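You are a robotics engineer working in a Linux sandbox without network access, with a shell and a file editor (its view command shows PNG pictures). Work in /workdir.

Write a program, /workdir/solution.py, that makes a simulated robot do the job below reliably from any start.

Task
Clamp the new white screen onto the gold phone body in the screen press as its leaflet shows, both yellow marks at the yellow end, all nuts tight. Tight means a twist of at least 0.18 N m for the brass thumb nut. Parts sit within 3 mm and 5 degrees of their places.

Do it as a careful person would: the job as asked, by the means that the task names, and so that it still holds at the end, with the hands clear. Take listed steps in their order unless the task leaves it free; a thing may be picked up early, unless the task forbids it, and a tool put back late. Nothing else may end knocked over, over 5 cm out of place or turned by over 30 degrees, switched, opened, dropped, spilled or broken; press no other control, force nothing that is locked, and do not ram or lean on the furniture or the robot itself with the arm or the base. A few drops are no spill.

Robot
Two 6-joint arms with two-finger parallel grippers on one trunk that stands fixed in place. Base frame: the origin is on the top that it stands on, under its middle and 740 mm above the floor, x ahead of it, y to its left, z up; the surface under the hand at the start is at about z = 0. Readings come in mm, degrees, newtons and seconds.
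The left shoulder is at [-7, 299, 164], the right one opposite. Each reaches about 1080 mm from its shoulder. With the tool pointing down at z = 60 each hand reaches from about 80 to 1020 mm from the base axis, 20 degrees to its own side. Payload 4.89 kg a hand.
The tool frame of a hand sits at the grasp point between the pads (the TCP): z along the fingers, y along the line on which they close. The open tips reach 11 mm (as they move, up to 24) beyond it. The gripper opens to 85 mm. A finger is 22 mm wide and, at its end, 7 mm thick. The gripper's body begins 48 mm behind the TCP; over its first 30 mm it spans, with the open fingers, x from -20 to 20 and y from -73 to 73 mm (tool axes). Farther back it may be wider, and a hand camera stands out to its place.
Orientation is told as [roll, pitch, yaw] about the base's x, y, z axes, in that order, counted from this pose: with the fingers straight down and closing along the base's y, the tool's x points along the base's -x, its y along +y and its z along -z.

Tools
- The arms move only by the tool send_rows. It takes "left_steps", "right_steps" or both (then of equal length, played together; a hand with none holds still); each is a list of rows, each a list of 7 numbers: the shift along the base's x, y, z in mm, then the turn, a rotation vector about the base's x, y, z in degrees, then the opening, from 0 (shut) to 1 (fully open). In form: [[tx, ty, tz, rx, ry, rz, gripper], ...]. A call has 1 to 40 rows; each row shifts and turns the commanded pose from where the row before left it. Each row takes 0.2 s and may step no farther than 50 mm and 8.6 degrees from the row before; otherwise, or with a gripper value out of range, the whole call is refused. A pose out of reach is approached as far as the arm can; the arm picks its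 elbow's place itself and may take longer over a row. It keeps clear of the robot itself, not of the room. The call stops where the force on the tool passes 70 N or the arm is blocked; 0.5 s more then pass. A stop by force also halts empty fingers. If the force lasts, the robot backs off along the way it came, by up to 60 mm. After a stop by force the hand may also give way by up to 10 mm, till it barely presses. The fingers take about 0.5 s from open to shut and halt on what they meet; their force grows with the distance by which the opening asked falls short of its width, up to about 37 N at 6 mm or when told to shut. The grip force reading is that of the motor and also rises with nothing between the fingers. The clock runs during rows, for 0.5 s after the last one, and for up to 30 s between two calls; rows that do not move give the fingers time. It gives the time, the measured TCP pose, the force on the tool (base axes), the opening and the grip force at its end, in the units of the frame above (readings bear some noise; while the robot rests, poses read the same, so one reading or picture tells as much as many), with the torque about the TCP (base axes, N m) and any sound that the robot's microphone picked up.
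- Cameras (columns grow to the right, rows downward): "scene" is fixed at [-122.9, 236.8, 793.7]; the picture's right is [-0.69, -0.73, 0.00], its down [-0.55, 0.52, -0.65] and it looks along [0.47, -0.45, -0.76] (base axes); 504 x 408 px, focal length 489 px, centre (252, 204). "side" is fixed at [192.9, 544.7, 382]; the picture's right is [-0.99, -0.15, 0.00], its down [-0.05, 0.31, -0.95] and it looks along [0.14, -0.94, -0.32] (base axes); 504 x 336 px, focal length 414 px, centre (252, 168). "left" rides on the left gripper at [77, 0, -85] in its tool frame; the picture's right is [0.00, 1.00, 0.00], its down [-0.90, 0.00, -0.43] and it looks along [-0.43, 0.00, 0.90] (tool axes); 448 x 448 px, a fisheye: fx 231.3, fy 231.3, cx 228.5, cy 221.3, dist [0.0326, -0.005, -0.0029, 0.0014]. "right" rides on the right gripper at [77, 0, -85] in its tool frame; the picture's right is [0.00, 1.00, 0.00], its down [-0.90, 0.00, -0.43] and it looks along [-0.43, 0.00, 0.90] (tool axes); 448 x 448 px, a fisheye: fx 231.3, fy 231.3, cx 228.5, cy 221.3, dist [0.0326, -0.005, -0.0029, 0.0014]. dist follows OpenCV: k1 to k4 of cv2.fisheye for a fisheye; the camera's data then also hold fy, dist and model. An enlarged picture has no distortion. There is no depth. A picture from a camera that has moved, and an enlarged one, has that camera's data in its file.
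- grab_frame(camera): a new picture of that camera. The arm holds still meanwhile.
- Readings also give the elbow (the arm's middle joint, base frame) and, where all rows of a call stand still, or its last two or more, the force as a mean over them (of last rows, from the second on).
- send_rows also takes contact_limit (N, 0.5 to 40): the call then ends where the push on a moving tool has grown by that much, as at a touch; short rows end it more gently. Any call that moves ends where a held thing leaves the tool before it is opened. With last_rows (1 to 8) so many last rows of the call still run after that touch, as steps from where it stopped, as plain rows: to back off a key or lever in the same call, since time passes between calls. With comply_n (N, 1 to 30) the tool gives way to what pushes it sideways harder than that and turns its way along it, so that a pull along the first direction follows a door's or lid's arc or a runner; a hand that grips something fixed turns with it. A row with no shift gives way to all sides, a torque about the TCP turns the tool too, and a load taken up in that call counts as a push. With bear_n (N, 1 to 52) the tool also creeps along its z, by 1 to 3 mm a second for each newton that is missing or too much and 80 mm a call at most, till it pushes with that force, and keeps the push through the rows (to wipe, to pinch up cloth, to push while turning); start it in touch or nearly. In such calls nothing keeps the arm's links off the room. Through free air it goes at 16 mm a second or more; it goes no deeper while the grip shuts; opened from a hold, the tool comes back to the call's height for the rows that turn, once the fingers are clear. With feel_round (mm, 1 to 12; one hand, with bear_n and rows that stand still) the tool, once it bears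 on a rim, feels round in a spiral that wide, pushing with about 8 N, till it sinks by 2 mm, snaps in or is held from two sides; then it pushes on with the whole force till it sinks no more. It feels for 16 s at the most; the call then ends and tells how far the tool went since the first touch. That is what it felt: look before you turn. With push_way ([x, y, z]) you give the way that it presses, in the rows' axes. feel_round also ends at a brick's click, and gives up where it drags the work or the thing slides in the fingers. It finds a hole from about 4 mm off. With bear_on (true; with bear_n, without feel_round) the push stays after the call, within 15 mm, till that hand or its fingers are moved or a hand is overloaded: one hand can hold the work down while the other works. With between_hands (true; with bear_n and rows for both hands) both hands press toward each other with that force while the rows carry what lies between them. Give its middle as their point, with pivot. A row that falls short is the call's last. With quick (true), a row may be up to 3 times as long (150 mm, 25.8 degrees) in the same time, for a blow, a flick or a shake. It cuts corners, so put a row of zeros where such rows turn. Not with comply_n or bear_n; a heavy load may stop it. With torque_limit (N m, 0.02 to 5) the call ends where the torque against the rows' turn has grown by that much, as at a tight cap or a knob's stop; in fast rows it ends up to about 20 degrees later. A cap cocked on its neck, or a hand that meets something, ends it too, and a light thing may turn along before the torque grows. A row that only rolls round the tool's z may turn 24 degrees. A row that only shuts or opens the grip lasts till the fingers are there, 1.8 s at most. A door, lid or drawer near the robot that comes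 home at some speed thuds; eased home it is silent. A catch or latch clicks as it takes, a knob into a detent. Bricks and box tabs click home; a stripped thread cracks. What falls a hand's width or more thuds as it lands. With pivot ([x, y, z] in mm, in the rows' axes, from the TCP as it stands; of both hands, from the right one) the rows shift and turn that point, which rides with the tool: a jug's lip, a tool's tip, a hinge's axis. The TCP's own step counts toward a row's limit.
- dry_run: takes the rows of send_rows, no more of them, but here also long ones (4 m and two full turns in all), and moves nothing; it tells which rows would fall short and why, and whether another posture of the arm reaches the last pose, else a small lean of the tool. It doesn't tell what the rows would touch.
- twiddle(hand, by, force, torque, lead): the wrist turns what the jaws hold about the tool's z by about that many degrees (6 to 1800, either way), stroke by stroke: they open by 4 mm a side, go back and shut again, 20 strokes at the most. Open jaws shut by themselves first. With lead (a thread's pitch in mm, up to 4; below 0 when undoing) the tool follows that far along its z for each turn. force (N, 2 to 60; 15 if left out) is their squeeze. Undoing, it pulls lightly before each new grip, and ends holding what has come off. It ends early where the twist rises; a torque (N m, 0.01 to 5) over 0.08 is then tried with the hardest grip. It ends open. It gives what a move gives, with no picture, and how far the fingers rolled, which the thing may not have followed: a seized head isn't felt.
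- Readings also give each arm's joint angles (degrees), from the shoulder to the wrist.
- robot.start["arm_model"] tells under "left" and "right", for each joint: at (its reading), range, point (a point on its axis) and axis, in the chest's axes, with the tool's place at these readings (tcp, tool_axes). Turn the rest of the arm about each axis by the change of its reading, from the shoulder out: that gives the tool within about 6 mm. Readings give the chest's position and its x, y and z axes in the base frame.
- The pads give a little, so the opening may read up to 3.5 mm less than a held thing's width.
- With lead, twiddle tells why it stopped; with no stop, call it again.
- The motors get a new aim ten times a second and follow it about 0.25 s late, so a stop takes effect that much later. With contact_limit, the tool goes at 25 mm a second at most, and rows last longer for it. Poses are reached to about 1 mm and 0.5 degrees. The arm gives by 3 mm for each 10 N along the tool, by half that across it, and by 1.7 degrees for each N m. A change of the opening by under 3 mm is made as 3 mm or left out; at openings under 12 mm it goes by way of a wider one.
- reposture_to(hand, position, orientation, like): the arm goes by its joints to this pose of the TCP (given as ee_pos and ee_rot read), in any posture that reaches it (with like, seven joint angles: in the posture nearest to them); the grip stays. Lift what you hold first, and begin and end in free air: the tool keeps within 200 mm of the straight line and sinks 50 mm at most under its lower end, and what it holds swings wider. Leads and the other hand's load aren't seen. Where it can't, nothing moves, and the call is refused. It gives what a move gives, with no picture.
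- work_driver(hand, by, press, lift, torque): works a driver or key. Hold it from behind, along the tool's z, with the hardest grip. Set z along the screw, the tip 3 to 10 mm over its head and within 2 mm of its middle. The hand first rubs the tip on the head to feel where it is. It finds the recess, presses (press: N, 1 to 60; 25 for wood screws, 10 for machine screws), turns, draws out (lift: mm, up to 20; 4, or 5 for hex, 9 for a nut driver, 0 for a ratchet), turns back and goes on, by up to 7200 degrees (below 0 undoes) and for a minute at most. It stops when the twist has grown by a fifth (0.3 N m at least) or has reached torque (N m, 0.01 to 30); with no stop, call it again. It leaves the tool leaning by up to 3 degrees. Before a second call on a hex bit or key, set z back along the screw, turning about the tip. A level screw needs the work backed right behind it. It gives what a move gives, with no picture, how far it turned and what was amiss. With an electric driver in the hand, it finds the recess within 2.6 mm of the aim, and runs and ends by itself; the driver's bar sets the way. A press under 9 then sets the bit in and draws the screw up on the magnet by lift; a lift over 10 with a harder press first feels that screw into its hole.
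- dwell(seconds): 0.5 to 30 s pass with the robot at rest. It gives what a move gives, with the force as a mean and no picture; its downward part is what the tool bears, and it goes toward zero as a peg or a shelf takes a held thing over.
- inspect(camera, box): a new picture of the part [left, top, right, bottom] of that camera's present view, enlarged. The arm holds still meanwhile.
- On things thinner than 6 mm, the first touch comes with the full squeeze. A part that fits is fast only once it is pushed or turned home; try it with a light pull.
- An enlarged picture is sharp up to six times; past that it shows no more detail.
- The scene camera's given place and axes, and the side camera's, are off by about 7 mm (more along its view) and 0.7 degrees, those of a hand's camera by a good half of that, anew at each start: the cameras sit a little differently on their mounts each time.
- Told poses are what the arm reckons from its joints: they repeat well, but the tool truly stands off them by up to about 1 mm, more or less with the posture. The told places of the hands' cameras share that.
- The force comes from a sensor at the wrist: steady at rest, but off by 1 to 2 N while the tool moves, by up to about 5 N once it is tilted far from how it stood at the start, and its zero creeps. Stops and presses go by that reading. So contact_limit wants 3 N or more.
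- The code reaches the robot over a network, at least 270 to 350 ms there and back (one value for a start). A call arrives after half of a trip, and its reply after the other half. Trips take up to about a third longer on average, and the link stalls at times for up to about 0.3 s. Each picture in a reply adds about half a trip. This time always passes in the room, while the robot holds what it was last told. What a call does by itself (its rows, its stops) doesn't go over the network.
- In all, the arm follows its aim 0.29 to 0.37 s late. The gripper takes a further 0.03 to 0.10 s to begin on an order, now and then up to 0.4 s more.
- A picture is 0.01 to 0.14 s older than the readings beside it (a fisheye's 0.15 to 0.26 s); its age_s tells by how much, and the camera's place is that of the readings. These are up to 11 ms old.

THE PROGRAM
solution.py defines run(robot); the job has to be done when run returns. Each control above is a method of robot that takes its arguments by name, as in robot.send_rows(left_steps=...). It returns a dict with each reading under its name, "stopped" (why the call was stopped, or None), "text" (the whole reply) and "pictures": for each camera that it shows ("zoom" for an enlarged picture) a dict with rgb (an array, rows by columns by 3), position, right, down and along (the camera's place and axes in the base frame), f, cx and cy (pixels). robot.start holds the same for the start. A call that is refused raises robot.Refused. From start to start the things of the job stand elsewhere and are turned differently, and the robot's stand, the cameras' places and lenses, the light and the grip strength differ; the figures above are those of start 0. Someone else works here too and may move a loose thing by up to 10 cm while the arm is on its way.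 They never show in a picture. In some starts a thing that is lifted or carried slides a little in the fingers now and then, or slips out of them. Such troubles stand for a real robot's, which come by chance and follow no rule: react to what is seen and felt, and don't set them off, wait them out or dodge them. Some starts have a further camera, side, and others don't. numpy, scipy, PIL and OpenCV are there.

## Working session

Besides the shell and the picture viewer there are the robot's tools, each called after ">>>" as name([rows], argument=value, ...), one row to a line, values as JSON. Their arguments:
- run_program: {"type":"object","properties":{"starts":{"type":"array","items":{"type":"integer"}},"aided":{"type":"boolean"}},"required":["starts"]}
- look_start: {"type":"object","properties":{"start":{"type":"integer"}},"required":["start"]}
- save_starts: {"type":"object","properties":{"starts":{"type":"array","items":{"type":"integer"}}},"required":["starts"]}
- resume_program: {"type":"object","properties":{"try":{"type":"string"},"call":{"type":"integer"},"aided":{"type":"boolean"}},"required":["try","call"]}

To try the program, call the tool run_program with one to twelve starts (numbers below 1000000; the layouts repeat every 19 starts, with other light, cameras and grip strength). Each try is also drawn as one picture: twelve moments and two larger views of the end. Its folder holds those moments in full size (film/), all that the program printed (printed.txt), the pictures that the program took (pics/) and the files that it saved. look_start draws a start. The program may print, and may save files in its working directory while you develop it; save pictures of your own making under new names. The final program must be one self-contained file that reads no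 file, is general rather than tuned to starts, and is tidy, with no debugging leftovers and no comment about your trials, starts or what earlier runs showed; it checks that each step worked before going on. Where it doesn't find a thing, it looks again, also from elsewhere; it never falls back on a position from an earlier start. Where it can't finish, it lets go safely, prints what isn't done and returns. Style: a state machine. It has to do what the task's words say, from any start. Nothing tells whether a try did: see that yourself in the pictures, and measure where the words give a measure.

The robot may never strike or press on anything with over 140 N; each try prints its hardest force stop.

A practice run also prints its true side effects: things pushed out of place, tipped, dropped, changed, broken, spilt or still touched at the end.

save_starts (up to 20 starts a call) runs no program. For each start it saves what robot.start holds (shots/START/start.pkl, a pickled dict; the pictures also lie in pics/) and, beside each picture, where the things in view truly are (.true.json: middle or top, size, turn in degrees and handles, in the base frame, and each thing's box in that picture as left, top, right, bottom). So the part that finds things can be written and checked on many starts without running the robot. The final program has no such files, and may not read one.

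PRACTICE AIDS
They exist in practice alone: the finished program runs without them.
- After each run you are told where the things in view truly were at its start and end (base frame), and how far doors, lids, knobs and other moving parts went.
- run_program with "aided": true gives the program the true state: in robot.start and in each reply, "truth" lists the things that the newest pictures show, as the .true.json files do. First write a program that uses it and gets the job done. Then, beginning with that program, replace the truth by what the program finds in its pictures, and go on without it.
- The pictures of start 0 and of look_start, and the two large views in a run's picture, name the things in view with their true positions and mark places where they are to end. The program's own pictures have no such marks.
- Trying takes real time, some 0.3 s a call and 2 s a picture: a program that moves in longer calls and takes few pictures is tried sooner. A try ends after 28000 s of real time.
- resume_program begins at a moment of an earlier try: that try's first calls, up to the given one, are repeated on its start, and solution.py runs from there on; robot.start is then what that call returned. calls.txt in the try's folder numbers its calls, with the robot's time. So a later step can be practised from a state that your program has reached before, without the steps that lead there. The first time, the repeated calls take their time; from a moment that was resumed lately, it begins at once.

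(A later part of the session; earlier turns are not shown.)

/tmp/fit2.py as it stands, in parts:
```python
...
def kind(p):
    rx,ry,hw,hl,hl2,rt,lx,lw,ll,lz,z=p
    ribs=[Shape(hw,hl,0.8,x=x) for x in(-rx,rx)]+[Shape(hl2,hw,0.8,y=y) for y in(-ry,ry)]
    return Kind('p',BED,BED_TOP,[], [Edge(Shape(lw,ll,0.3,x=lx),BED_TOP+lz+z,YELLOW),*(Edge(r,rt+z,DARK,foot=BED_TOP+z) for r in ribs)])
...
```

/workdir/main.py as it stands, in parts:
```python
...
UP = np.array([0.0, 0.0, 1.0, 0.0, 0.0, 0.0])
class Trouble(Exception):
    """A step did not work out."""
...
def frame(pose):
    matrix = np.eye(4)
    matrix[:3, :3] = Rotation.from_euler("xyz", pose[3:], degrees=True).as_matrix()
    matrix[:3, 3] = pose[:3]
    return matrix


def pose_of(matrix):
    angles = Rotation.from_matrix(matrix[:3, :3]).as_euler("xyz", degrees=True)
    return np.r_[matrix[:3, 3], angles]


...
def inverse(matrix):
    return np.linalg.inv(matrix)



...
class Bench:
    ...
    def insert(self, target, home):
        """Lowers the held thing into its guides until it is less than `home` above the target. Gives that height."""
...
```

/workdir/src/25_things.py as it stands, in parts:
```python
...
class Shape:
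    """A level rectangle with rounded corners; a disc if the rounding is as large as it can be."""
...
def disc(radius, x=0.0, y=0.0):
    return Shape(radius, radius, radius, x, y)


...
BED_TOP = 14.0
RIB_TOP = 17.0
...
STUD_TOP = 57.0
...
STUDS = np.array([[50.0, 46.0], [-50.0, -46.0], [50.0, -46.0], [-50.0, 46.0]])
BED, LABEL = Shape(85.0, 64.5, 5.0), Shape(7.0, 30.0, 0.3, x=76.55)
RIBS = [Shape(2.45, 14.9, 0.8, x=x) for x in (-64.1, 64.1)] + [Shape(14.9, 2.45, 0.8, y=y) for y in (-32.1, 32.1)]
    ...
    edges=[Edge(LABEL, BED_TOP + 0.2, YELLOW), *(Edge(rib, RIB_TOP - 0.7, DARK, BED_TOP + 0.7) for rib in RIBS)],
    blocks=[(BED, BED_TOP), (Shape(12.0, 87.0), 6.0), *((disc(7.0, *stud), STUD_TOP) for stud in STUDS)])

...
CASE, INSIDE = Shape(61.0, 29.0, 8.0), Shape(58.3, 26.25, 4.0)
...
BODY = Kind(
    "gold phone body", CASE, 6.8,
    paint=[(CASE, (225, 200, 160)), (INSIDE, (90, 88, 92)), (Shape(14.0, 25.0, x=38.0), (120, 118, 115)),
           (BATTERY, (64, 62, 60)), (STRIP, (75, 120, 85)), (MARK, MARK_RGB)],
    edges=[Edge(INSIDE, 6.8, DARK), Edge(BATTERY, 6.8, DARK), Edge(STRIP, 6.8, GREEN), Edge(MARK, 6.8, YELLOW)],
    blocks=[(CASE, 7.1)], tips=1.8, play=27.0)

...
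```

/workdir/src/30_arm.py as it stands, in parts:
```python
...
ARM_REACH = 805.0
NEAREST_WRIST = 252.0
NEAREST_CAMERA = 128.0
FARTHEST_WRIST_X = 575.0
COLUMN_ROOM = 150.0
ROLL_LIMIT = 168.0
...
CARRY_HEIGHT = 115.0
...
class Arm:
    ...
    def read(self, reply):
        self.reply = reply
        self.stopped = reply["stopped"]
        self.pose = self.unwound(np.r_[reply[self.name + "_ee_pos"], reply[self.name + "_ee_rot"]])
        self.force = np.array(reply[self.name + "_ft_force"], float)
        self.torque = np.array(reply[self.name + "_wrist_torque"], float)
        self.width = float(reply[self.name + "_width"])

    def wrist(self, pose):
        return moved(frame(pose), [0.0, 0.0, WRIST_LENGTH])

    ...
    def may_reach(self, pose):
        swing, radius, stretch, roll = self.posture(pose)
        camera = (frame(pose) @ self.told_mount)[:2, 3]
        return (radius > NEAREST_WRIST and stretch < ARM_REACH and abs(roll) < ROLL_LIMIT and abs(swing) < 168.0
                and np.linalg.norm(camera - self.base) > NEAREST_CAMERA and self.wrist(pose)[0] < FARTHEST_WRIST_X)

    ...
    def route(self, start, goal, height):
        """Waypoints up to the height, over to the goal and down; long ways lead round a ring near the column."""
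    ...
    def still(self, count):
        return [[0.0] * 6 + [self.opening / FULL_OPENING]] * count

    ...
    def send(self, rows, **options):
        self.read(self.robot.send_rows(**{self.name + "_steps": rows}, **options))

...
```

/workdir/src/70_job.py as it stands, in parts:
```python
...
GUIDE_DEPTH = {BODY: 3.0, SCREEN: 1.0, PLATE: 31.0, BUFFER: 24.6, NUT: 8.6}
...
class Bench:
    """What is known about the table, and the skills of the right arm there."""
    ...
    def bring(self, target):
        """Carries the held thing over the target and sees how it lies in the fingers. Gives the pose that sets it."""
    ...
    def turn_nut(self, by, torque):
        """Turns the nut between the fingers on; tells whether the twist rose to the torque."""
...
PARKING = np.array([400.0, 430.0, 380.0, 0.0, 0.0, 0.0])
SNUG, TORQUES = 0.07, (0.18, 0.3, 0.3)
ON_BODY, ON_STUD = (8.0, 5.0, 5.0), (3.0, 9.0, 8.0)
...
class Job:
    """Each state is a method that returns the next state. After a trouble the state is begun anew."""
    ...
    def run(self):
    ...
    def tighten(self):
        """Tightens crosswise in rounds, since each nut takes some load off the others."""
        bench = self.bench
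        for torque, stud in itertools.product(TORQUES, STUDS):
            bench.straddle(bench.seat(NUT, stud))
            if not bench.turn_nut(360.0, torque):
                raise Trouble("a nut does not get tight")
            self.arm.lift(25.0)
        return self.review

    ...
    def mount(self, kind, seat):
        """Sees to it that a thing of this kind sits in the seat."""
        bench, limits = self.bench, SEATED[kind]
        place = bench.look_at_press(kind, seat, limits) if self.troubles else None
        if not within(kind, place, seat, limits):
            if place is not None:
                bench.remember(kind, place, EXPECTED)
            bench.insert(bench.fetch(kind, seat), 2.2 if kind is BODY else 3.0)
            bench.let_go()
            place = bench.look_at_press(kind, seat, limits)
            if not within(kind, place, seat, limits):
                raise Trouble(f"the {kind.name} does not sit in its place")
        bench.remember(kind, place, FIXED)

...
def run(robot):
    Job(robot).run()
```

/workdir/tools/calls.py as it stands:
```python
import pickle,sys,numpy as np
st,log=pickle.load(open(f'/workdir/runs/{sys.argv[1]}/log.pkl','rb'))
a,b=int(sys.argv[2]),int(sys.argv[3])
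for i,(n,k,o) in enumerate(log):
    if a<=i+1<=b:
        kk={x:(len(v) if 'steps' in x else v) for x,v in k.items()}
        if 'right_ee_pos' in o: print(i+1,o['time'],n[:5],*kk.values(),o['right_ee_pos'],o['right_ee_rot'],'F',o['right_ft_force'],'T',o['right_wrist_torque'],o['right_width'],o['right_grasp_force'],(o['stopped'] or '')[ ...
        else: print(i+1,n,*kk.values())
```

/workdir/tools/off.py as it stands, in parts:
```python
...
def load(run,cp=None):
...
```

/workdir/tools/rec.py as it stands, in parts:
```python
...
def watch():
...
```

```bash
cd /workdir && grep -n "left the tool" -B6 -A32 runs/027_start10/notes.txt | cut -c1-210; python3 - <<'EOF'
import pickle,numpy as np,sys
sys.path.insert(0,'/workdir')
from main import *
for s in (14,15):
    st,log=pickle.load(open(f'/workdir/runs/027_start{s}/log.pkl','rb'))
    for n,k,o in log:
        if 'right_ee_pos' in o and abs(o['right_width']-58)<0.5 and o['right_grasp_force']>10:
            print(s,o['right_ee_pos'],[t['centre'] for t in o.get('truth') or [] if t['name']=='gold phone body']); break
EOF
```

```text
61-== put_nut call 252 t 482.6
62-recognise brass thumb nut False [0.98, 0.97] [322.93, -213.64, -1.24, 0.0, 0.0, 58.0]
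63-  measured [322.93, -213.86, -0.36, 0.0, 0.0, 58.0] 1.0 1.0
64-  look brass thumb nut False [0.27, 0.29, -0.16, -0.18, 0.07, 0.0] 0.96
65-  look brass thumb nut True [0.24, 0.34, 3.95, -0.12, 0.09, -0.0] 0.7
66-  take brass thumb nut [323.2, -213.4, 26.7, 0.0, -0.4, 12.9] [-0.4, -0.05, -0.3, 0.0, 0.4, 0.1] w 23.8 24.7 [0.3, 0.4, 0.6]
67:put nut: the right arm did not arrive (stopped in row 6 (right hand): the held thing left the tool; the commanded pose is now the measured one)
68-== put_nut call 277 t 523.6
69-  look brass thumb nut False [16.15, 11.7, -53.46, -6.04, -30.66, -0.0] 0.38
70-  look brass thumb nut False [2.87, -3.03, -6.18, -9.24, -0.98, 0.0] 0.29
71-  look brass thumb nut False [-11.68, 4.68, -28.01, -11.5, 34.32, -0.0] 0.27
72-seen nut:0.93@347,-243 nut:0.93@289,-262 nut:0.90@432,-370 nut:0.89@367,-340
73-recognise brass thumb nut False [0.97, 0.98] [346.09, -242.15, -3.85, 0.0, 0.0, 35.0]
74-  measured [346.13, -242.18, -2.8, 0.0, 0.0, 35.0] 1.0 1.0
75-  look brass thumb nut False [0.31, 0.08, -4.28, -0.16, 0.02, 0.0] 0.7
76-  look brass thumb nut True [0.48, -0.0, -0.58, -0.33, -0.24, 0.0] 0.96
77-rearrange brass thumb nut True True 3.84
78-  look brass thumb nut True [-0.65, 0.26, 0.57, 0.2, 1.54, -0.0] 0.89
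79-put nut: the fingers met something on their way down
80-== put_nut call 311 t 597.6
81-  look brass thumb nut False [14.47, 7.87, -41.62, -11.15, -31.83, 0.0] 0.39
82-  look brass thumb nut False [-1.82, -4.51, 2.02, -18.05, 9.57, 0.0] 0.35
83-  look brass thumb nut False [-8.24, -6.87, 18.84, -16.09, 44.44, 0.0] 0.21
84-seen nut:0.93@347,-243 nut:0.91@432,-369 nut:0.90@368,-339 nut:0.89@288,-261 nut:0.67@357,-39
85-recognise brass thumb nut False [0.98, 0.98] [346.5, -242.77, -0.0, 0.0, 0.0, 42.0]
86-  measured [346.45, -242.66, -0.57, 0.0, 0.0, 42.0] 1.0 1.0
87-  look brass thumb nut False [0.54, 0.75, -4.05, -0.12, -0.03, -0.0] 0.71
88-  look brass thumb nut True [0.66, 0.68, -0.27, -0.31, -0.23, -0.0] 0.96
89-rearrange brass thumb nut True True 4.52
90-  look brass thumb nut True [-0.79, 0.21, 0.36, 0.13, 1.51, -0.0] 0.94
91-  take brass thumb nut [353.8, -229.7, 24.0, 0.0, 54.6, 57.0] [0.02, -0.25, -0.28, 0.0, 0.4, 0.0] w 23.8 24.3 [2.3, -0.8, 1.8]
92-  staged [-0.25, -0.03, -0.11, 0.1, -0.5, -0.2]
93-recognise brass thumb nut False [0.57, 0.59] [350.16, -252.93, 3.49, 0.0, 0.0, -60.0]
94-  measured [351.45, -255.31, 3.33, 0.0, 0.0, -60.0] 0.33 0.36
95-recognise brass thumb nut True [0.94, 0.94] [349.89, -253.18, 10.28, 0.0, 0.0, -60.0]
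96-rearrange brass thumb nut True True 4.7
97-  take brass thumb nut [357.1, -265.6, 35.6, 0.2, 55.4, -60.4] [-0.0, -0.06, -0.1, -0.2, -0.4, 0.4] w 23.8 25.0 [0.3, 3.2, 0.2]
98-  staged [-0.24, -0.22, 2.73, 0.11, 0.4, 0.18]
99-recognise brass thumb nut False [0.97, 0.98] [355.62, -260.64, -0.0, 0.0, 0.0, -60.0]
14 [149.1, 41.2, 20.4] [[149.0, 42.0, 4.0]]
15 [247.4, -146.8, 20.7] [[275.0, -146.0, 4.0]]
```

```bash
cd /workdir && python3 tools/calls.py 027_start10 301 311 | cut -c1-220; python3 tools/calls.py 027_start10 335 344 | cut -c1-220;  python3 - <<'EOF'
import pickle
st,log=pickle.load(open('/workdir/runs/027_start10/log.pkl','rb'))
for i in (304,306,308,309,310):
    print(i+1,[(t['name'][-6:],t['centre']) for t in log[i][2].get('truth') or [] if 'nut' in t['name'] or 'rest' in t['name']])
EOF
```

```text
301 inspect right [184, 179, 281, 276]
302 dry_run 10
303 580.9 send_ 10 [360.8, -241.0, 116.0] [0.1, 55.1, 5.3] F [1.6, 0.2, 0.5] T [-0.02, 0.1, -0.07] 35.1 0.1  
304 584.5 send_ 13 7.0 [361.2, -241.0, 59.0] [-0.1, 55.1, 5.1] F [2.0, 0.3, 0.9] T [0.0, 0.1, -0.05] 35.1 0.1  
305 inspect right [196, 240, 270, 314]
306 586.4 send_ 2 [361.2, -241.0, 59.1] [-0.1, 55.1, 5.1] F [1.9, 0.3, 0.7] T [-0.01, 0.11, -0.04] 35.1 0.0  
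307 589.2 send_ 9 7.0 [362.1, -240.4, 31.5] [0.0, 54.8, 5.2] F [1.6, 0.7, 0.8] T [-0.02, 0.09, 0.0] 35.1 0.0  
308 591.6 send_ 7 5.0 [364.5, -240.3, 27.2] [0.0, 54.0, 5.2] F [1.6, 0.3, 0.6] T [-0.01, 0.1, -0.05] 35.1 0.1  
309 593.3 send_ 4 [364.4, -240.4, 27.2] [0.0, 54.0, 5.2] F [1.6, 0.5, 0.5] T [-0.03, 0.12, -0.03] 35.1 0.1  
310 595.3 send_ 5 [364.4, -239.8, 27.1] [-0.2, 54.0, 4.9] F [1.5, 0.4, 1.2] T [0.0, 0.04, -0.04] 45.2 0.0  
311 597.6 send_ 7 [360.8, -240.9, 111.9] [-0.2, 55.0, 4.7] F [1.6, 0.4, 0.2] T [-0.01, 0.15, -0.05] 45.2 0.1  
335 653.3 send_ 12 [355.4, -228.6, 114.6] [0.0, 54.6, 57.1] F [1.7, -0.9, 1.4] T [0.24, 0.04, -0.29] 35.1 0.1  
336 656.9 send_ 13 7.0 [354.4, -229.0, 58.1] [0.0, 54.6, 57.0] F [1.7, -1.0, 1.8] T [0.3, 0.04, -0.3] 35.1 0.0  
337 inspect right [196, 239, 270, 313]
338 658.8 send_ 2 [354.4, -229.0, 58.2] [0.0, 54.6, 57.0] F [1.9, -1.0, 1.7] T [0.29, 0.06, -0.32] 35.1 0.1  
339 661.5 send_ 9 7.0 [354.4, -229.0, 29.2] [0.0, 54.6, 57.0] F [1.8, -0.6, 1.9] T [0.27, 0.02, -0.28] 35.1 0.0  
340 664.0 send_ 7 5.0 [354.4, -229.1, 23.7] [0.0, 54.6, 57.0] F [1.9, -1.0, 1.9] T [0.29, 0.04, -0.32] 35.1 0.0  
341 665.1 send_ 1 [354.4, -229.1, 23.8] [0.0, 54.6, 57.0] F [1.9, -0.9, 2.1] T [0.32, 0.03, -0.31] 35.1 0.1  
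342 666.4 send_ 2 [354.0, -229.5, 23.0] [0.0, 54.6, 57.0] F [2.2, -1.0, 1.9] T [0.31, 0.08, -0.34] 35.1 0.0  
343 667.8 send_ 2 [353.8, -229.7, 24.1] [0.0, 54.6, 57.0] F [2.0, -0.6, 1.7] T [0.25, 0.07, -0.29] 35.1 0.1  
344 669.2 send_ 2 [353.8, -229.7, 24.0] [0.0, 54.6, 57.0] F [2.0, -0.6, 1.7] T [0.26, 0.07, -0.3] 35.1 0.0  
305 [('mb nut', [288.0, -261.0, 7.0]), ('mb nut', [368.0, -339.0, 7.0]), ('mb nut', [347.0, -242.0, 7.0]), ('mb nut', [434.0, -369.0, 7.0]), ('n rest', [189.0, -213.0, 7.0])]
307 [('mb nut', [288.0, -261.0, 7.0]), ('mb nut', [368.0, -339.0, 7.0]), ('mb nut', [347.0, -242.0, 7.0]), ('mb nut', [434.0, -369.0, 7.0]), ('n rest', [189.0, -213.0, 7.0])]
309 [('mb nut', [288.0, -261.0, 7.0]), ('mb nut', [368.0, -339.0, 7.0]), ('mb nut', [347.0, -242.0, 7.0]), ('mb nut', [434.0, -369.0, 7.0]), ('n rest', [189.0, -213.0, 7.0])]
310 [('mb nut', [288.0, -261.0, 7.0]), ('mb nut', [368.0, -339.0, 7.0]), ('mb nut', [347.0, -242.0, 7.0]), ('mb nut', [434.0, -369.0, 7.0]), ('n rest', [189.0, -213.0, 7.0])]
311 [('mb nut', [288.0, -261.0, 7.0]), ('mb nut', [368.0, -339.0, 7.0]), ('mb nut', [347.0, -242.0, 7.0]), ('mb nut', [434.0, -369.0, 7.0]), ('n rest', [189.0, -213.0, 7.0])]
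```

```bash
cd /workdir && python3 - <<'EOF'
def sub(path, old, new, count=1):
    s=open(path).read(); assert old in s, (path, old); open(path,'w').write(s.replace(old,new,count))
J='src/70_job.py'; T='src/25_things.py'; A='src/30_arm.py'
sub(T,'''    blocks=[(BED, BED_TOP), (Shape(12.0, 87.0), 6.0), *((disc(7.0, *stud), STUD_TOP) for stud in STUDS)])''',
'''    blocks=[(BED, BED_TOP), (Shape(12.0, 87.0), 6.0), *((rib, RIB_TOP) for rib in RIBS),
            *((disc(6.0, *stud), STUD_TOP) for stud in STUDS)])''')
sub(T,'blocks=[(CASE, 7.1)], tips=1.8, play=27.0)','blocks=[(CASE, 7.1)], tips=1.8, play=28.5)')
sub(J,'2.2 if kind is BODY else 3.0','1.8 if kind is BODY else 3.0')
sub(A,'''        camera = (frame(pose) @ self.told_mount)[:2, 3]
        return (radius > NEAREST_WRIST and stretch < ARM_REACH and abs(roll) < ROLL_LIMIT and abs(swing) < 168.0
                and np.linalg.norm(camera - self.base) > NEAREST_CAMERA and self.wrist(pose)[0] < FARTHEST_WRIST_X)''',
'''        camera, wrist = (frame(pose) @ self.told_mount)[:2, 3], self.wrist(pose)
        return (radius > NEAREST_WRIST and stretch < ARM_REACH and abs(roll) < ROLL_LIMIT and abs(swing) < 168.0
                and np.linalg.norm(camera - self.base) > NEAREST_CAMERA
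                and wrist[0] < np.interp(wrist[2], *ROOM_AHEAD))''')
sub(A,'FARTHEST_WRIST_X = 575.0','ROOM_AHEAD = (100.0, 260.0), (430.0, 575.0)     # heights, and how far ahead the wrist may be there')
sub(J,'SNUG, TORQUES = 0.07, (0.18, 0.3, 0.3)','SNUG, TIGHT, TORQUES = 0.07, 0.23, (0.18, 0.3, 0.3)')
sub(J,'''            if not bench.turn_nut(360.0, torque):
''','''            if not (bench.turn_nut(150.0, torque) or bench.turn_nut(360.0, min(torque, TIGHT))):
''')
EOF
./mk.sh && python3 tools/plan_all.py $(seq 0 18) | cut -d' ' -f1-4 | tr '\n' ';'
cat > tools/chaos.py <<'EOF'
def exp(robot):
    """fast run in which the fingers are opened once while each kind of part is carried"""
    watch()
    rng=np.random.default_rng(int(abs(robot.start['left_ee_pos'][1]*10+robot.start['right_ee_pos'][0]*10))+SEED)
    left=dict(DROPS); bring=Bench.bring
    def dropping(self,target):
        arm,held=self.arm,self.held; key=NK[held.kind]
        if left.get(key,0)>0:
            left[key]-=1
            pts=[arm.aim]+arm.route(arm.aim,pose_of(target@inverse(held.place))+max(GUIDE_DEPTH[held.kind]+15.0,25.0)*UP,CARRY_HEIGHT)
            rows=arm.rows(pts[1:],35.0,8.0); n=int(rng.integers(1,len(rows)+1))
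            if rng.random()<LATE: n=max(1,len(rows)-int(rng.integers(0,5)))
            rows=rows[:n][:38]; o=min(1.0,(arm.width+8)/85)
            rows[-1][6]=o
            arm.send(rows+[[0.]*6+[o]]*2); arm.aim=arm.pose.copy(); arm.send(arm.still(4))
            b=[(t['centre'],t['yaw']) for t in robot.truth or [] if t['name']==held.kind.name]
            print('DROP',key,arm.pose.round(0)[:3].tolist(),file=sys.stdout)
            raise Trouble('forced drop')
        return bring(self,target)
    Bench.bring=dropping
    def run_down(self,seat): self.bench.turn_nut(360.0,SNUG)
    Job.run_down=run_down
    def tighten(self): print('fast end')
    Job.tighten=tighten
    out=open('notes.txt','w'); real=sys.stdout; sys.stdout=out
    try: Job(robot).run()
    except Exception: traceback.print_exc(file=out)
    sys.stdout=real; out.close()
    print(*[l[:110] for l in open('notes.txt') if not l.startswith((' ','==','examine','seen','press','recog','rearr','drag','DROP')) and 'forced' not in l][-8:],sep='',end='')
EOF
(cat tools/chaos.py; echo "SEED=1; LATE=0.35; DROPS=dict(BODY=1,SCREEN=1,PLATE=1,BUFFER=2,NUT=2)") > /tmp/e.py; ./mk.sh /tmp/e.py
```

```text
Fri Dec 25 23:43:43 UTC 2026
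0 bod:0/17 scr:0/21 pla:0/1;1 bod:0/16 scr:8/28 pla:0/1;2 bod:0/18 scr:8/28 pla:0/1;3 bod:0/18 scr:0/20 pla:0/1;4 bod:0/15 scr:8/28 pla:0/1;5 bod:0/19 scr:0/22 pla:0/1;6 bod:-22/41 scr:30/51 pla:0/1;7 bod:0/14 scr:0/21 pla:0/1;8 bod:22/43 scr:22/42 pla:0/1;9 bod:0/19 scr:0/21 pla:0/1;10 bod:0/14 scr:8/28 pla:0/1;11 bod:0/15 scr:0/20 pla:0/1;12 bod:0/17 scr:15/36 pla:30/31;13 bod:0/16 scr:0/20 pla:0/1;14 bod:0/40 scr:0/21 pla:8/8;15 bod:0/37 scr:0/20 pla:0/1;16 bod:0/16 scr:15/35 pla:0/1;17 bod:0/15 scr:0/21 pla:0/1;18 bod:0/19 scr:8/28 pla:0/1;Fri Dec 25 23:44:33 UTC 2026
```

>>> run_program(starts=[0,1,2,17,18,7], aided=true)

```text
start 0: the program ran to its end; ended at 2641 s after 1182 calls; force stops 0; side effects: none; picture: runs/028_start0/film.png
truly, at the start (base frame, mm): gold phone body middle [184.0, -25.0, 4.0], turned 69.0 degrees; new white screen middle [262.0, -216.0, 15.0], turned -102.0 degrees; red pressure plate middle [445.0, -241.0, 17.0], turned -3.0 degrees; orange buffer middle [113.0, -260.0, 8.0], turned 50.0 degrees; orange buffer middle [301.0, -443.0, 8.0], turned -139.0 degrees; orange buffer middle [499.0, -448.0, 8.0], turned -133.0 degrees; orange buffer middle [198.0, -284.0, 8.0], turned -59.0 degrees; brass thumb nut middle [275.0, -348.0, 7.0], turned 87.0 degrees; brass thumb nut middle [371.0, -421.0, 7.0], turned 67.0 degrees; brass thumb nut middle [348.0, -336.0, 7.0], turned 21.0 degrees; brass thumb nut middle [427.0, -385.0, 7.0], turned -118.0 degrees; screen press leaflet middle [619.0, -195.0, 133.0], turned -90.0 degrees; folded orange t-shirt middle [270.0, -712.0, 29.0], turned -89.0 degrees; folded orange t-shirt middle [277.0, -709.0, 9.0], turned -91.0 degrees; rear housing middle [356.0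, 220.0, 14.0], turned -90.0 degrees; bar phone leaflet middle [620.0, 365.0, 133.0], turned -90.0 degrees
truly, at the end (base frame, mm): gold phone body middle [357.0, -40.0, 18.0], turned -90.0 degrees; new white screen middle [356.0, -40.0, 22.0], turned -91.0 degrees; red pressure plate middle [355.0, -41.0, 40.0], turned 90.0 degrees; orange buffer middle [406.0, -86.0, 40.0], turned 11.0 degrees; orange buffer middle [306.0, -85.0, 40.0], turned -75.0 degrees; orange buffer middle [406.0, 7.0, 40.0], turned -92.0 degrees; orange buffer middle [306.0, 6.0, 40.0], turned -33.0 degrees; brass thumb nut middle [306.0, -86.0, 60.0], turned 142.0 degrees; brass thumb nut middle [376.0, -25.0, 39.0], turned 144.0 degrees; brass thumb nut middle [406.0, 6.0, 60.0], turned 53.0 degrees; brass thumb nut middle [406.0, -86.0, 60.0], turned -105.0 degrees; screen rest middle [262.0, -216.0, 7.0], turned -102.0 degrees; screen press leaflet middle [619.0, -195.0, 133.0], turned -90.0 degrees; rear housing middle [356.0, 220.0, 14.0], turned -90.0 degrees; bar phone leaflet middle [620.0, 365.0, 133.0], turned -90.0 degrees; number keypad middle [416.0, 505.0, 3.0], turned -90.0 degrees
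put nut: the right arm did not arrive (stopped in row 4 (right hand): the held thing left the tool; the commanput nut: the brass thumb nut is no longer where it was
put nut: the brass thumb nut is no longer where it was
put nut: the brass thumb nut is no longer where it was
put nut: the brass thumb nut is no longer where it was
put nut: the brass thumb nut is no longer where it was
put nut: the brass thumb nut is no longer where it was
Not done: put nut, and the steps after it.

start 1: the program ran to its end; ended at 2741 s after 1212 calls; force stops 0; side effects: none; picture: runs/028_start1/film.png
truly, at the start (base frame, mm): gold phone body middle [200.0, -84.0, 4.0], turned -109.0 degrees; new white screen middle [259.0, -292.0, 15.0], turned -89.0 degrees; red pressure plate middle [436.0, -238.0, 17.0], turned -6.0 degrees; orange buffer middle [324.0, -206.0, 8.0], turned 16.0 degrees; orange buffer middle [397.0, -343.0, 8.0], turned 137.0 degrees; orange buffer middle [154.0, -311.0, 8.0], turned 162.0 degrees; orange buffer middle [425.0, -129.0, 8.0], turned -67.0 degrees; brass thumb nut middle [319.0, -371.0, 7.0], turned 108.0 degrees; brass thumb nut middle [247.0, -448.0, 7.0], turned 4.0 degrees; brass thumb nut middle [461.0, -389.0, 7.0], turned 13.0 degrees; brass thumb nut middle [379.0, -452.0, 7.0], turned -102.0 degrees; screen press leaflet middle [619.0, -195.0, 133.0], turned -90.0 degrees; folded orange t-shirt middle [270.0, -712.0, 29.0], turned -89.0 degrees; folded orange t-shirt middle [277.0, -709.0, 9.0], turned -91.0 degrees; rear housing middle [356.0, 220.0, 14.0], turned -90.0 degrees; screen rest middle [259.0, -292.0, 7.0], turned -89.0 degrees
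truly, at the end (base frame, mm): gold phone body middle [357.0, -40.0, 18.0], turned -90.0 degrees; new white screen middle [357.0, -40.0, 22.0], turned -90.0 degrees; red pressure plate middle [355.0, -41.0, 40.0], turned 90.0 degrees; orange buffer middle [306.0, -86.0, 40.0], turned 39.0 degrees; orange buffer middle [407.0, 7.0, 40.0], turned 179.0 degrees; orange buffer middle [306.0, 6.0, 40.0], turned 115.0 degrees; orange buffer middle [406.0, -85.0, 40.0], turned -126.0 degrees; brass thumb nut middle [306.0, -86.0, 60.0], turned 162.0 degrees; brass thumb nut middle [406.0, -86.0, 60.0], turned 54.0 degrees; brass thumb nut middle [406.0, 6.0, 60.0], turned 53.0 degrees; brass thumb nut middle [398.0, -11.0, 39.0], turned -45.0 degrees; screen press leaflet middle [619.0, -195.0, 133.0], turned -90.0 degrees; rear housing middle [356.0, 220.0, 14.0], turned -90.0 degrees; screen rest middle [259.0, -292.0, 7.0], turned -89.0 degrees; bar phone leaflet middle [620.0, 365.0, 133.0], turned -90.0 degrees; steel inner frame middle [416.0, 345.0, 4.0], turned -90.0 degrees
put nut: the brass thumb nut is no longer where it was
put nut: the brass thumb nut is no longer where it was
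put nut: the right arm did not arrive (stopped in row 4 (right hand): the held thing left the tool; the commanput nut: the brass thumb nut is no longer where it was
put nut: the right arm did not arrive (stopped in row 4 (right hand): the held thing left the tool; the commanput nut: the brass thumb nut is no longer where it was
put nut: the brass thumb nut is no longer where it was
Not done: put nut, and the steps after it.

start 2: the program ran to its end; ended at 2273 s after 1109 calls; force stops 0; side effects: none; picture: runs/028_start2/film.png
truly, at the start (base frame, mm): gold phone body middle [142.0, -171.0, 4.0], turned 178.0 degrees; new white screen middle [249.0, -267.0, 15.0], turned -89.0 degrees; red pressure plate middle [447.0, -181.0, 17.0], turned 0.0 degrees; orange buffer middle [428.0, -360.0, 8.0], turned 171.0 degrees; orange buffer middle [225.0, -330.0, 8.0], turned 120.0 degrees; orange buffer middle [467.0, -488.0, 8.0], turned -128.0 degrees; orange buffer middle [271.0, -126.0, 8.0], turned -57.0 degrees; brass thumb nut middle [348.0, -307.0, 7.0], turned 52.0 degrees; brass thumb nut middle [219.0, -440.0, 7.0], turned -93.0 degrees; brass thumb nut middle [443.0, -317.0, 7.0], turned -113.0 degrees; brass thumb nut middle [271.0, -397.0, 7.0], turned -170.0 degrees; folded orange t-shirt middle [270.0, -712.0, 29.0], turned -89.0 degrees; folded orange t-shirt middle [277.0, -709.0, 9.0], turned -91.0 degrees; screen press leaflet middle [619.0, -195.0, 133.0], turned -90.0 degrees; rear housing middle [356.0, 220.0, 14.0], turned -90.0 degrees; screen rest middle [249.0, -267.0, 7.0], turned -89.0 degrees
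truly, at the end (base frame, mm): gold phone body middle [357.0, -40.0, 18.0], turned -90.0 degrees; new white screen middle [356.0, -40.0, 22.0], turned -90.0 degrees; red pressure plate middle [356.0, -40.0, 40.0], turned -90.0 degrees; orange buffer middle [406.0, -85.0, 40.0], turned -145.0 degrees; orange buffer middle [306.0, -85.0, 40.0], turned -2.0 degrees; orange buffer middle [359.0, -71.0, 40.0], turned -24.0 degrees; orange buffer middle [406.0, 7.0, 40.0], turned -84.0 degrees; brass thumb nut middle [348.0, -307.0, 7.0], turned 52.0 degrees; brass thumb nut middle [219.0, -440.0, 7.0], turned -93.0 degrees; brass thumb nut middle [443.0, -317.0, 7.0], turned -113.0 degrees; brass thumb nut middle [271.0, -397.0, 7.0], turned -170.0 degrees; screen press leaflet middle [619.0, -195.0, 133.0], turned -90.0 degrees; bar phone leaflet middle [620.0, 365.0, 133.0], turned -90.0 degrees; steel inner frame middle [416.0, 345.0, 4.0], turned -90.0 degrees; number keypad middle [416.0, 505.0, 3.0], turned -90.0 degrees; call key strip middle [346.0, 505.0, 3.0], turned -90.0 degrees
put buffer: the fingers met something on their way down
put buffer: the fingers met something on their way down
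put buffer: no orange buffer is to be seen
put buffer: no orange buffer is to be seen
put buffer: no orange buffer is to be seen
put buffer: no orange buffer is to be seen
put buffer: no orange buffer is to be seen
Not done: put buffer, and the steps after it.

start 17: the program ran to its end; ended at 3394 s after 1483 calls; force stops 0; side effects: none; picture: runs/028_start17/film.png
truly, at the start (base frame, mm): gold phone body middle [303.0, -164.0, 4.0], turned -100.0 degrees; new white screen middle [311.0, -273.0, 15.0], turned -101.0 degrees; red pressure plate middle [451.0, -220.0, 17.0], turned 0.0 degrees; orange buffer middle [193.0, -82.0, 8.0], turned 50.0 degrees; orange buffer middle [99.0, -297.0, 8.0], turned -47.0 degrees; orange buffer middle [456.0, -448.0, 8.0], turned 25.0 degrees; orange buffer middle [104.0, -162.0, 8.0], turned 179.0 degrees; brass thumb nut middle [252.0, -357.0, 7.0], turned 179.0 degrees; brass thumb nut middle [226.0, -431.0, 7.0], turned -11.0 degrees; brass thumb nut middle [444.0, -341.0, 7.0], turned -160.0 degrees; brass thumb nut middle [300.0, -456.0, 7.0], turned -166.0 degrees; folded orange t-shirt middle [270.0, -712.0, 29.0], turned -89.0 degrees; screen press leaflet middle [619.0, -195.0, 133.0], turned -90.0 degrees; folded orange t-shirt middle [277.0, -709.0, 9.0], turned -91.0 degrees; screen rest middle [311.0, -273.0, 7.0], turned -101.0 degrees; rear housing middle [356.0, 220.0, 14.0], turned -90.0 degrees
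truly, at the end (base frame, mm): gold phone body middle [357.0, -40.0, 18.0], turned -90.0 degrees; new white screen middle [357.0, -40.0, 22.0], turned -90.0 degrees; red pressure plate middle [355.0, -41.0, 40.0], turned 90.0 degrees; orange buffer middle [306.0, -86.0, 40.0], turned 27.0 degrees; orange buffer middle [306.0, 6.0, 40.0], turned 98.0 degrees; orange buffer middle [406.0, 6.0, 40.0], turned -33.0 degrees; orange buffer middle [406.0, -86.0, 40.0], turned 161.0 degrees; brass thumb nut middle [406.0, -86.0, 60.0], turned -152.0 degrees; brass thumb nut middle [306.0, -86.0, 60.0], turned 37.0 degrees; brass thumb nut middle [455.0, -37.0, 9.0], turned 146.0 degrees; brass thumb nut middle [406.0, 6.0, 60.0], turned -97.0 degrees; screen rest middle [311.0, -273.0, 7.0], turned -101.0 degrees; screen press leaflet middle [619.0, -195.0, 133.0], turned -90.0 degrees; rear housing middle [356.0, 220.0, 14.0], turned -90.0 degrees; bar phone leaflet middle [620.0, 365.0, 133.0], turned -90.0 degrees; steel inner frame middle [416.0, 345.0, 4.0], turned -90.0 degrees
put nut: the brass thumb nut is no longer where it was
put nut: the brass thumb nut is no longer where it was
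put nut: the brass thumb nut is no longer where it was
put nut: the brass thumb nut is no longer where it was
put nut: the right arm did not arrive (stopped in row 4 (right hand): the held thing left the tool; the commanput nut: the brass thumb nut is no longer where it was
put nut: the right arm did not arrive (stopped in row 4 (right hand): the held thing left the tool; the commanNot done: put nut, and the steps after it.

start 18: the program ran to its end; ended at 3038 s after 1395 calls; force stops 0; side effects: none; picture: runs/028_start18/film.png
truly, at the start (base frame, mm): gold phone body middle [217.0, -165.0, 4.0], turned 85.0 degrees; new white screen middle [268.0, -282.0, 15.0], turned -76.0 degrees; red pressure plate middle [434.0, -217.0, 17.0], turned 4.0 degrees; orange buffer middle [498.0, -496.0, 8.0], turned -65.0 degrees; orange buffer middle [153.0, -273.0, 8.0], turned 36.0 degrees; orange buffer middle [137.0, -341.0, 8.0], turned -43.0 degrees; orange buffer middle [416.0, -367.0, 8.0], turned -18.0 degrees; brass thumb nut middle [408.0, -417.0, 7.0], turned -86.0 degrees; brass thumb nut middle [368.0, -346.0, 7.0], turned 180.0 degrees; brass thumb nut middle [344.0, -420.0, 7.0], turned 94.0 degrees; brass thumb nut middle [272.0, -419.0, 7.0], turned 169.0 degrees; folded orange t-shirt middle [270.0, -712.0, 29.0], turned -89.0 degrees; screen press leaflet middle [619.0, -195.0, 133.0], turned -90.0 degrees; folded orange t-shirt middle [277.0, -709.0, 9.0], turned -91.0 degrees; rear housing middle [356.0, 220.0, 14.0], turned -90.0 degrees; screen rest middle [268.0, -282.0, 7.0], turned -76.0 degrees
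truly, at the end (base frame, mm): gold phone body middle [356.0, -40.0, 18.0], turned -90.0 degrees; new white screen middle [356.0, -40.0, 22.0], turned -90.0 degrees; red pressure plate middle [356.0, -39.0, 40.0], turned 90.0 degrees; orange buffer middle [406.0, 7.0, 40.0], turned -9.0 degrees; orange buffer middle [306.0, -85.0, 40.0], turned 8.0 degrees; orange buffer middle [406.0, -86.0, 40.0], turned -38.0 degrees; orange buffer middle [374.0, -26.0, 40.0], turned 2.0 degrees; brass thumb nut middle [408.0, -417.0, 7.0], turned -86.0 degrees; brass thumb nut middle [368.0, -346.0, 7.0], turned 180.0 degrees; brass thumb nut middle [344.0, -420.0, 7.0], turned 94.0 degrees; brass thumb nut middle [272.0, -419.0, 7.0], turned 169.0 degrees; bar phone leaflet middle [620.0, 365.0, 133.0], turned -90.0 degrees; screen rest middle [268.0, -283.0, 7.0], turned -76.0 degrees; steel inner frame middle [416.0, 345.0, 4.0], turned -90.0 degrees; number keypad middle [416.0, 505.0, 3.0], turned -90.0 degrees; folded orange t-shirt middle [270.0, -712.0, 29.0], turned -89.0 degrees
put buffer: no orange buffer is to be seen
put buffer: no orange buffer is to be seen
put buffer: no orange buffer is to be seen
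put buffer: no orange buffer is to be seen
put buffer: no orange buffer is to be seen
put buffer: no orange buffer is to be seen
put buffer: no orange buffer is to be seen
Not done: put buffer, and the steps after it.

start 7: the program ran to its end; ended at 2534 s after 1232 calls; force stops 0; side effects: none; picture: runs/028_start7/film.png
truly, at the start (base frame, mm): gold phone body middle [144.0, -122.0, 4.0], turned -69.0 degrees; new white screen middle [287.0, -222.0, 15.0], turned -94.0 degrees; red pressure plate middle [433.0, -224.0, 17.0], turned 2.0 degrees; orange buffer middle [171.0, -421.0, 8.0], turned 121.0 degrees; orange buffer middle [153.0, -235.0, 8.0], turned -68.0 degrees; orange buffer middle [307.0, -282.0, 8.0], turned -55.0 degrees; orange buffer middle [307.0, -483.0, 8.0], turned -101.0 degrees; brass thumb nut middle [470.0, -343.0, 7.0], turned 88.0 degrees; brass thumb nut middle [235.0, -319.0, 7.0], turned -109.0 degrees; brass thumb nut middle [368.0, -359.0, 7.0], turned 73.0 degrees; brass thumb nut middle [248.0, -376.0, 7.0], turned -147.0 degrees; screen press leaflet middle [619.0, -195.0, 133.0], turned -90.0 degrees; folded orange t-shirt middle [270.0, -712.0, 29.0], turned -89.0 degrees; folded orange t-shirt middle [277.0, -709.0, 9.0], turned -91.0 degrees; screen rest middle [287.0, -222.0, 7.0], turned -94.0 degrees; rear housing middle [356.0, 220.0, 14.0], turned -90.0 degrees
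truly, at the end (base frame, mm): gold phone body middle [357.0, -40.0, 18.0], turned -90.0 degrees; new white screen middle [356.0, -40.0, 22.0], turned -90.0 degrees; red pressure plate middle [356.0, -39.0, 40.0], turned 90.0 degrees; orange buffer middle [306.0, 7.0, 40.0], turned -157.0 degrees; orange buffer middle [306.0, -85.0, 40.0], turned -71.0 degrees; orange buffer middle [406.0, -86.0, 40.0], turned 153.0 degrees; orange buffer middle [407.0, 7.0, 40.0], turned -54.0 degrees; brass thumb nut middle [406.0, 6.0, 60.0], turned 142.0 degrees; brass thumb nut middle [406.0, -86.0, 60.0], turned -82.0 degrees; brass thumb nut middle [306.0, -86.0, 60.0], turned 129.0 degrees; brass thumb nut middle [306.0, 6.0, 60.0], turned -112.0 degrees; rear housing middle [356.0, 220.0, 14.0], turned -90.0 degrees; screen rest middle [293.0, -221.0, 7.0], turned -95.0 degrees; bar phone leaflet middle [620.0, 365.0, 133.0], turned -90.0 degrees; number keypad middle [416.0, 505.0, 3.0], turned -90.0 degrees; steel inner frame middle [416.0, 345.0, 4.0], turned -90.0 degrees
put buffer: the fingers met something on their way down
put buffer: the orange buffer lies where the fingers have no room
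put buffer: the fingers met something on their way down
put buffer: the fingers met something on their way down
put buffer: the right arm did not arrive (None)
recover: the right arm did not arrive (None)
put buffer: the orange buffer lies where the fingers have no room
fast end
```

```bash
cd /workdir; for s in 0 1 2 17 18 7; do echo "#### $s"; grep -v "^ \|^recog\|^seen\|^exam\|^press\|forced" runs/028_start$s/notes.txt | cut -c1-75 | sed 's/the brass thumb nut/nut/; s/brass thumb //; s/orange //; s/the right arm did not arrive//; s/ t [0-9.]*$//; s/== [a-z_]* call /@/' | tr '\n' '|'; echo; done
```

```text
#### 0
@28|DROP BODY [189.0, -95.0, 115.0]|@58|@108|DROP SCREEN [357.0, -39.0, 65.0]|@134|@142|DROP PLATE [400.0, -262.0, 115.0]|@177|@222|DROP BUFFER [318.0, -310.0, 115.0]|@252|DROP BUFFER [318.0, -338.0, 115.0]|@290|@335|@372|put buffer: the buffer is no longer where it was|@385|@425|@463|DROP NUT [364.0, -46.0, 115.0]|@490|DROP NUT [406.0, 6.0, 100.0]|@527|@575|rearrange nut False False 8.47|@624|@651|put nut: nut is no longer where it was|@688|put nut:  (stopped in row 4 (right hand): the h|@739|put nut: nut is no longer where it was|@782|put nut: nut is no longer where it was|@825|put nut: nut is no longer where it was|@868|put nut:  (stopped in row 4 (right hand): the h|@919|put nut: nut is no longer where it was|@966|put nut: nut is no longer where it was|@1009|put nut: nut is no longer where it was|@1052|put nut: nut is no longer where it was|@1095|put nut: nut is no longer where it was|@1138|put nut: nut is no longer where it was|Not done: put nut, and the steps after it.|
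#### 1
@28|DROP BODY [215.0, -107.0, 115.0]|@50|@96|DROP SCREEN [357.0, -39.0, 66.0]|@121|@129|DROP PLATE [375.0, -267.0, 115.0]|@159|@201|DROP BUFFER [347.0, -146.0, 115.0]|@227|DROP BUFFER [336.0, -176.0, 115.0]|@266|@309|put buffer: the buffer is no longer where it was|@321|@365|@408|@439|rearrange nut False False 16.27|DROP NUT [363.0, -37.0, 115.0]|@490|DROP NUT [406.0, 7.0, 100.0]|@533|@577|@605|@639|put nut:  (stopped in row 4 (right hand): the h|@684|put nut: nut is no longer where it was|@731|put nut: nut is no longer where it was|@778|put nut: nut is no longer where it was|@821|put nut: nut is no longer where it was|@864|put nut: nut is no longer where it was|@911|put nut: nut is no longer where it was|@958|put nut:  (stopped in row 4 (right hand): the h|@1016|put nut: nut is no longer where it was|@1063|put nut:  (stopped in row 4 (right hand): the h|@1117|put nut: nut is no longer where it was|@1164|put nut: nut is no longer where it was|Not done: put nut, and the steps after it.|
#### 2
@28|DROP BODY [356.0, -39.0, 60.0]|@58|@112|DROP SCREEN [356.0, -39.0, 115.0]|@140|@197|DROP PLATE [356.0, -41.0, 105.0]|@229|@276|DROP BUFFER [386.0, -18.0, 115.0]|@306|DROP BUFFER [226.0, -330.0, 90.0]|@351|rearrange buffer True True 5.39|put buffer: the buffer is no longer where it was|@402|@447|@478|@515|put buffer: no buffer is to be seen|@575|rearrange buffer True True 25.82|put buffer: the fingers met something on their way down|@601|rearrange buffer True True 50.8|put buffer: the fingers met something on their way down|@627|rearrange buffer True True 78.33|put buffer: the fingers met something on their way down|@663|rearrange buffer True True 99.41|put buffer: the fingers met something on their way down|@689|rearrange buffer True True 130.09|put buffer: the fingers met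 something on their way down|@725|rearrange buffer True True 149.41|put buffer: the fingers met something on their way down|@751|put buffer: no buffer is to be seen|@824|put buffer: no buffer is to be seen|@893|put buffer: no buffer is to be seen|@964|put buffer: no buffer is to be seen|@1035|put buffer: no buffer is to be seen|Not done: put buffer, and the steps after it.|
#### 17
@28|DROP BODY [329.0, -102.0, 115.0]|@55|rearrange gold phone body False False None|drag [-0.0, -16.0]|lay body: the gold phone body does not go into its place|@138|lay body: the gold phone body does not go into its place|@212|@263|DROP SCREEN [355.0, -39.0, 65.0]|@284|@292|lay plate: the red pressure plate is no longer where it was|@314|DROP PLATE [409.0, -210.0, 115.0]|@352|@395|DROP BUFFER [389.0, -308.0, 115.0]|@418|rearrange buffer True True 21.1|DROP BUFFER [310.0, -75.0, 114.0]|@488|@533|@564|@603|@631|DROP NUT [407.0, 7.0, 100.0]|@655|rearrange nut False False 23.09|DROP NUT [293.0, -179.0, 88.0]|@712|rearrange nut False False 8.48|@792|@821|rearrange nut False False 15.87|@878|rearrange nut True True 9.17|put nut: the fingers met something on their way down|@903|rearrange nut True True 22.06|put nut: the fingers met something on their way down|@935|rearrange nut False False None|drag [55.43, -32.0]|put nut:  (stopped in row 4 (right hand): the h|@1023|put nut: nut is no longer where it was|@1070|put nut:  (stopped in row 4 (right hand): the h|@1132|put nut: nut is no longer where it was|@1179|put nut: nut is no longer where it was|@1226|put nut: nut is no longer where it was|@1273|put nut: nut is no longer where it was|@1320|put nut:  (stopped in row 4 (right hand): the h|@1378|put nut: nut is no longer where it was|@1425|put nut:  (stopped in row 4 (right hand): the h|Not done: put nut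, and the steps after it.|
#### 18
@28|DROP BODY [356.0, -40.0, 60.0]|@51|@97|DROP SCREEN [356.0, -41.0, 91.0]|@127|@182|DROP PLATE [342.0, -214.0, 114.0]|@210|lay plate:  (stopped in row 12 (right hand): th|@245|@293|DROP BUFFER [386.0, -20.0, 115.0]|@323|rearrange buffer True True 3.8|DROP BUFFER [407.0, 6.0, 98.0]|@380|@424|@458|rearrange buffer False False 51.49|put buffer: the fingers met something on their way down|@474|rearrange buffer False False 51.97|put buffer: the fingers met something on their way down|@503|rearrange buffer False False 76.58|put buffer:  (None)|recover:  (None)|@544|drag None|put buffer: the buffer lies where the fingers have no room|@565|rearrange buffer False False 45.67|@637|put buffer: no buffer is to be seen|@687|put buffer: no buffer is to be seen|@752|put buffer: no buffer is to be seen|@815|put buffer: no buffer is to be seen|@878|put buffer: no buffer is to be seen|@943|put buffer: no buffer is to be seen|@1006|put buffer: no buffer is to be seen|@1071|put buffer: no buffer is to be seen|@1136|put buffer: no buffer is to be seen|@1201|put buffer: no buffer is to be seen|@1266|put buffer: no buffer is to be seen|@1331|put buffer: no buffer is to be seen|Not done: put buffer, and the steps after it.|
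#### 7
@28|DROP BODY [176.0, -124.0, 115.0]|@51|@94|DROP SCREEN [333.0, -100.0, 115.0]|@115|lay screen:  (stopped in row 5 (right hand): th|@157|@210|DROP PLATE [341.0, -217.0, 115.0]|@237|@286|DROP BUFFER [321.0, -216.0, 115.0]|@311|DROP BUFFER [294.0, -194.0, 116.0]|@350|rearrange buffer True False 11.55|@421|@452|rearrange buffer False False 51.62|put buffer: the fingers met something on their way down|@468|rearrange buffer False False 52.15|put buffer: the fingers met something on their way down|@497|rearrange buffer False False 76.62|put buffer: the fingers met something on their way down|@528|rearrange buffer False False None|drag [0.0, 40.0]|rearrange buffer True False None|drag [0.0, 24.0]|rearrange buffer True False 40.86|put buffer: the fingers met something on their way down|@573|rearrange buffer True False 47.08|rearrange buffer True True 4.72|@673|rearrange buffer False False 51.71|put buffer: the fingers met something on their way down|@690|rearrange buffer False False 52.15|put buffer: the fingers met something on their way down|@718|rearrange buffer False False 76.62|put buffer: the fingers met something on their way down|@753|drag None|put buffer: the buffer lies where the fingers have no room|@776|rearrange buffer False False 45.9|put buffer: the fingers met something on their way down|@803|rearrange buffer False False 52.22|put buffer: the fingers met something on their way down|@831|rearrange buffer False False 76.71|put buffer:  (None)|recover:  (None)|@879|drag None|put buffer: the buffer lies where the fingers have no room|@900|rearrange buffer False False 45.67|@973|rearrange nut False False 16.05|DROP NUT [384.0, -20.0, 115.0]|@1022|DROP NUT [360.0, -310.0, 115.0]|@1059|@1103|@1127|rearrange nut False False 15.86|@1176|fast end|
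```

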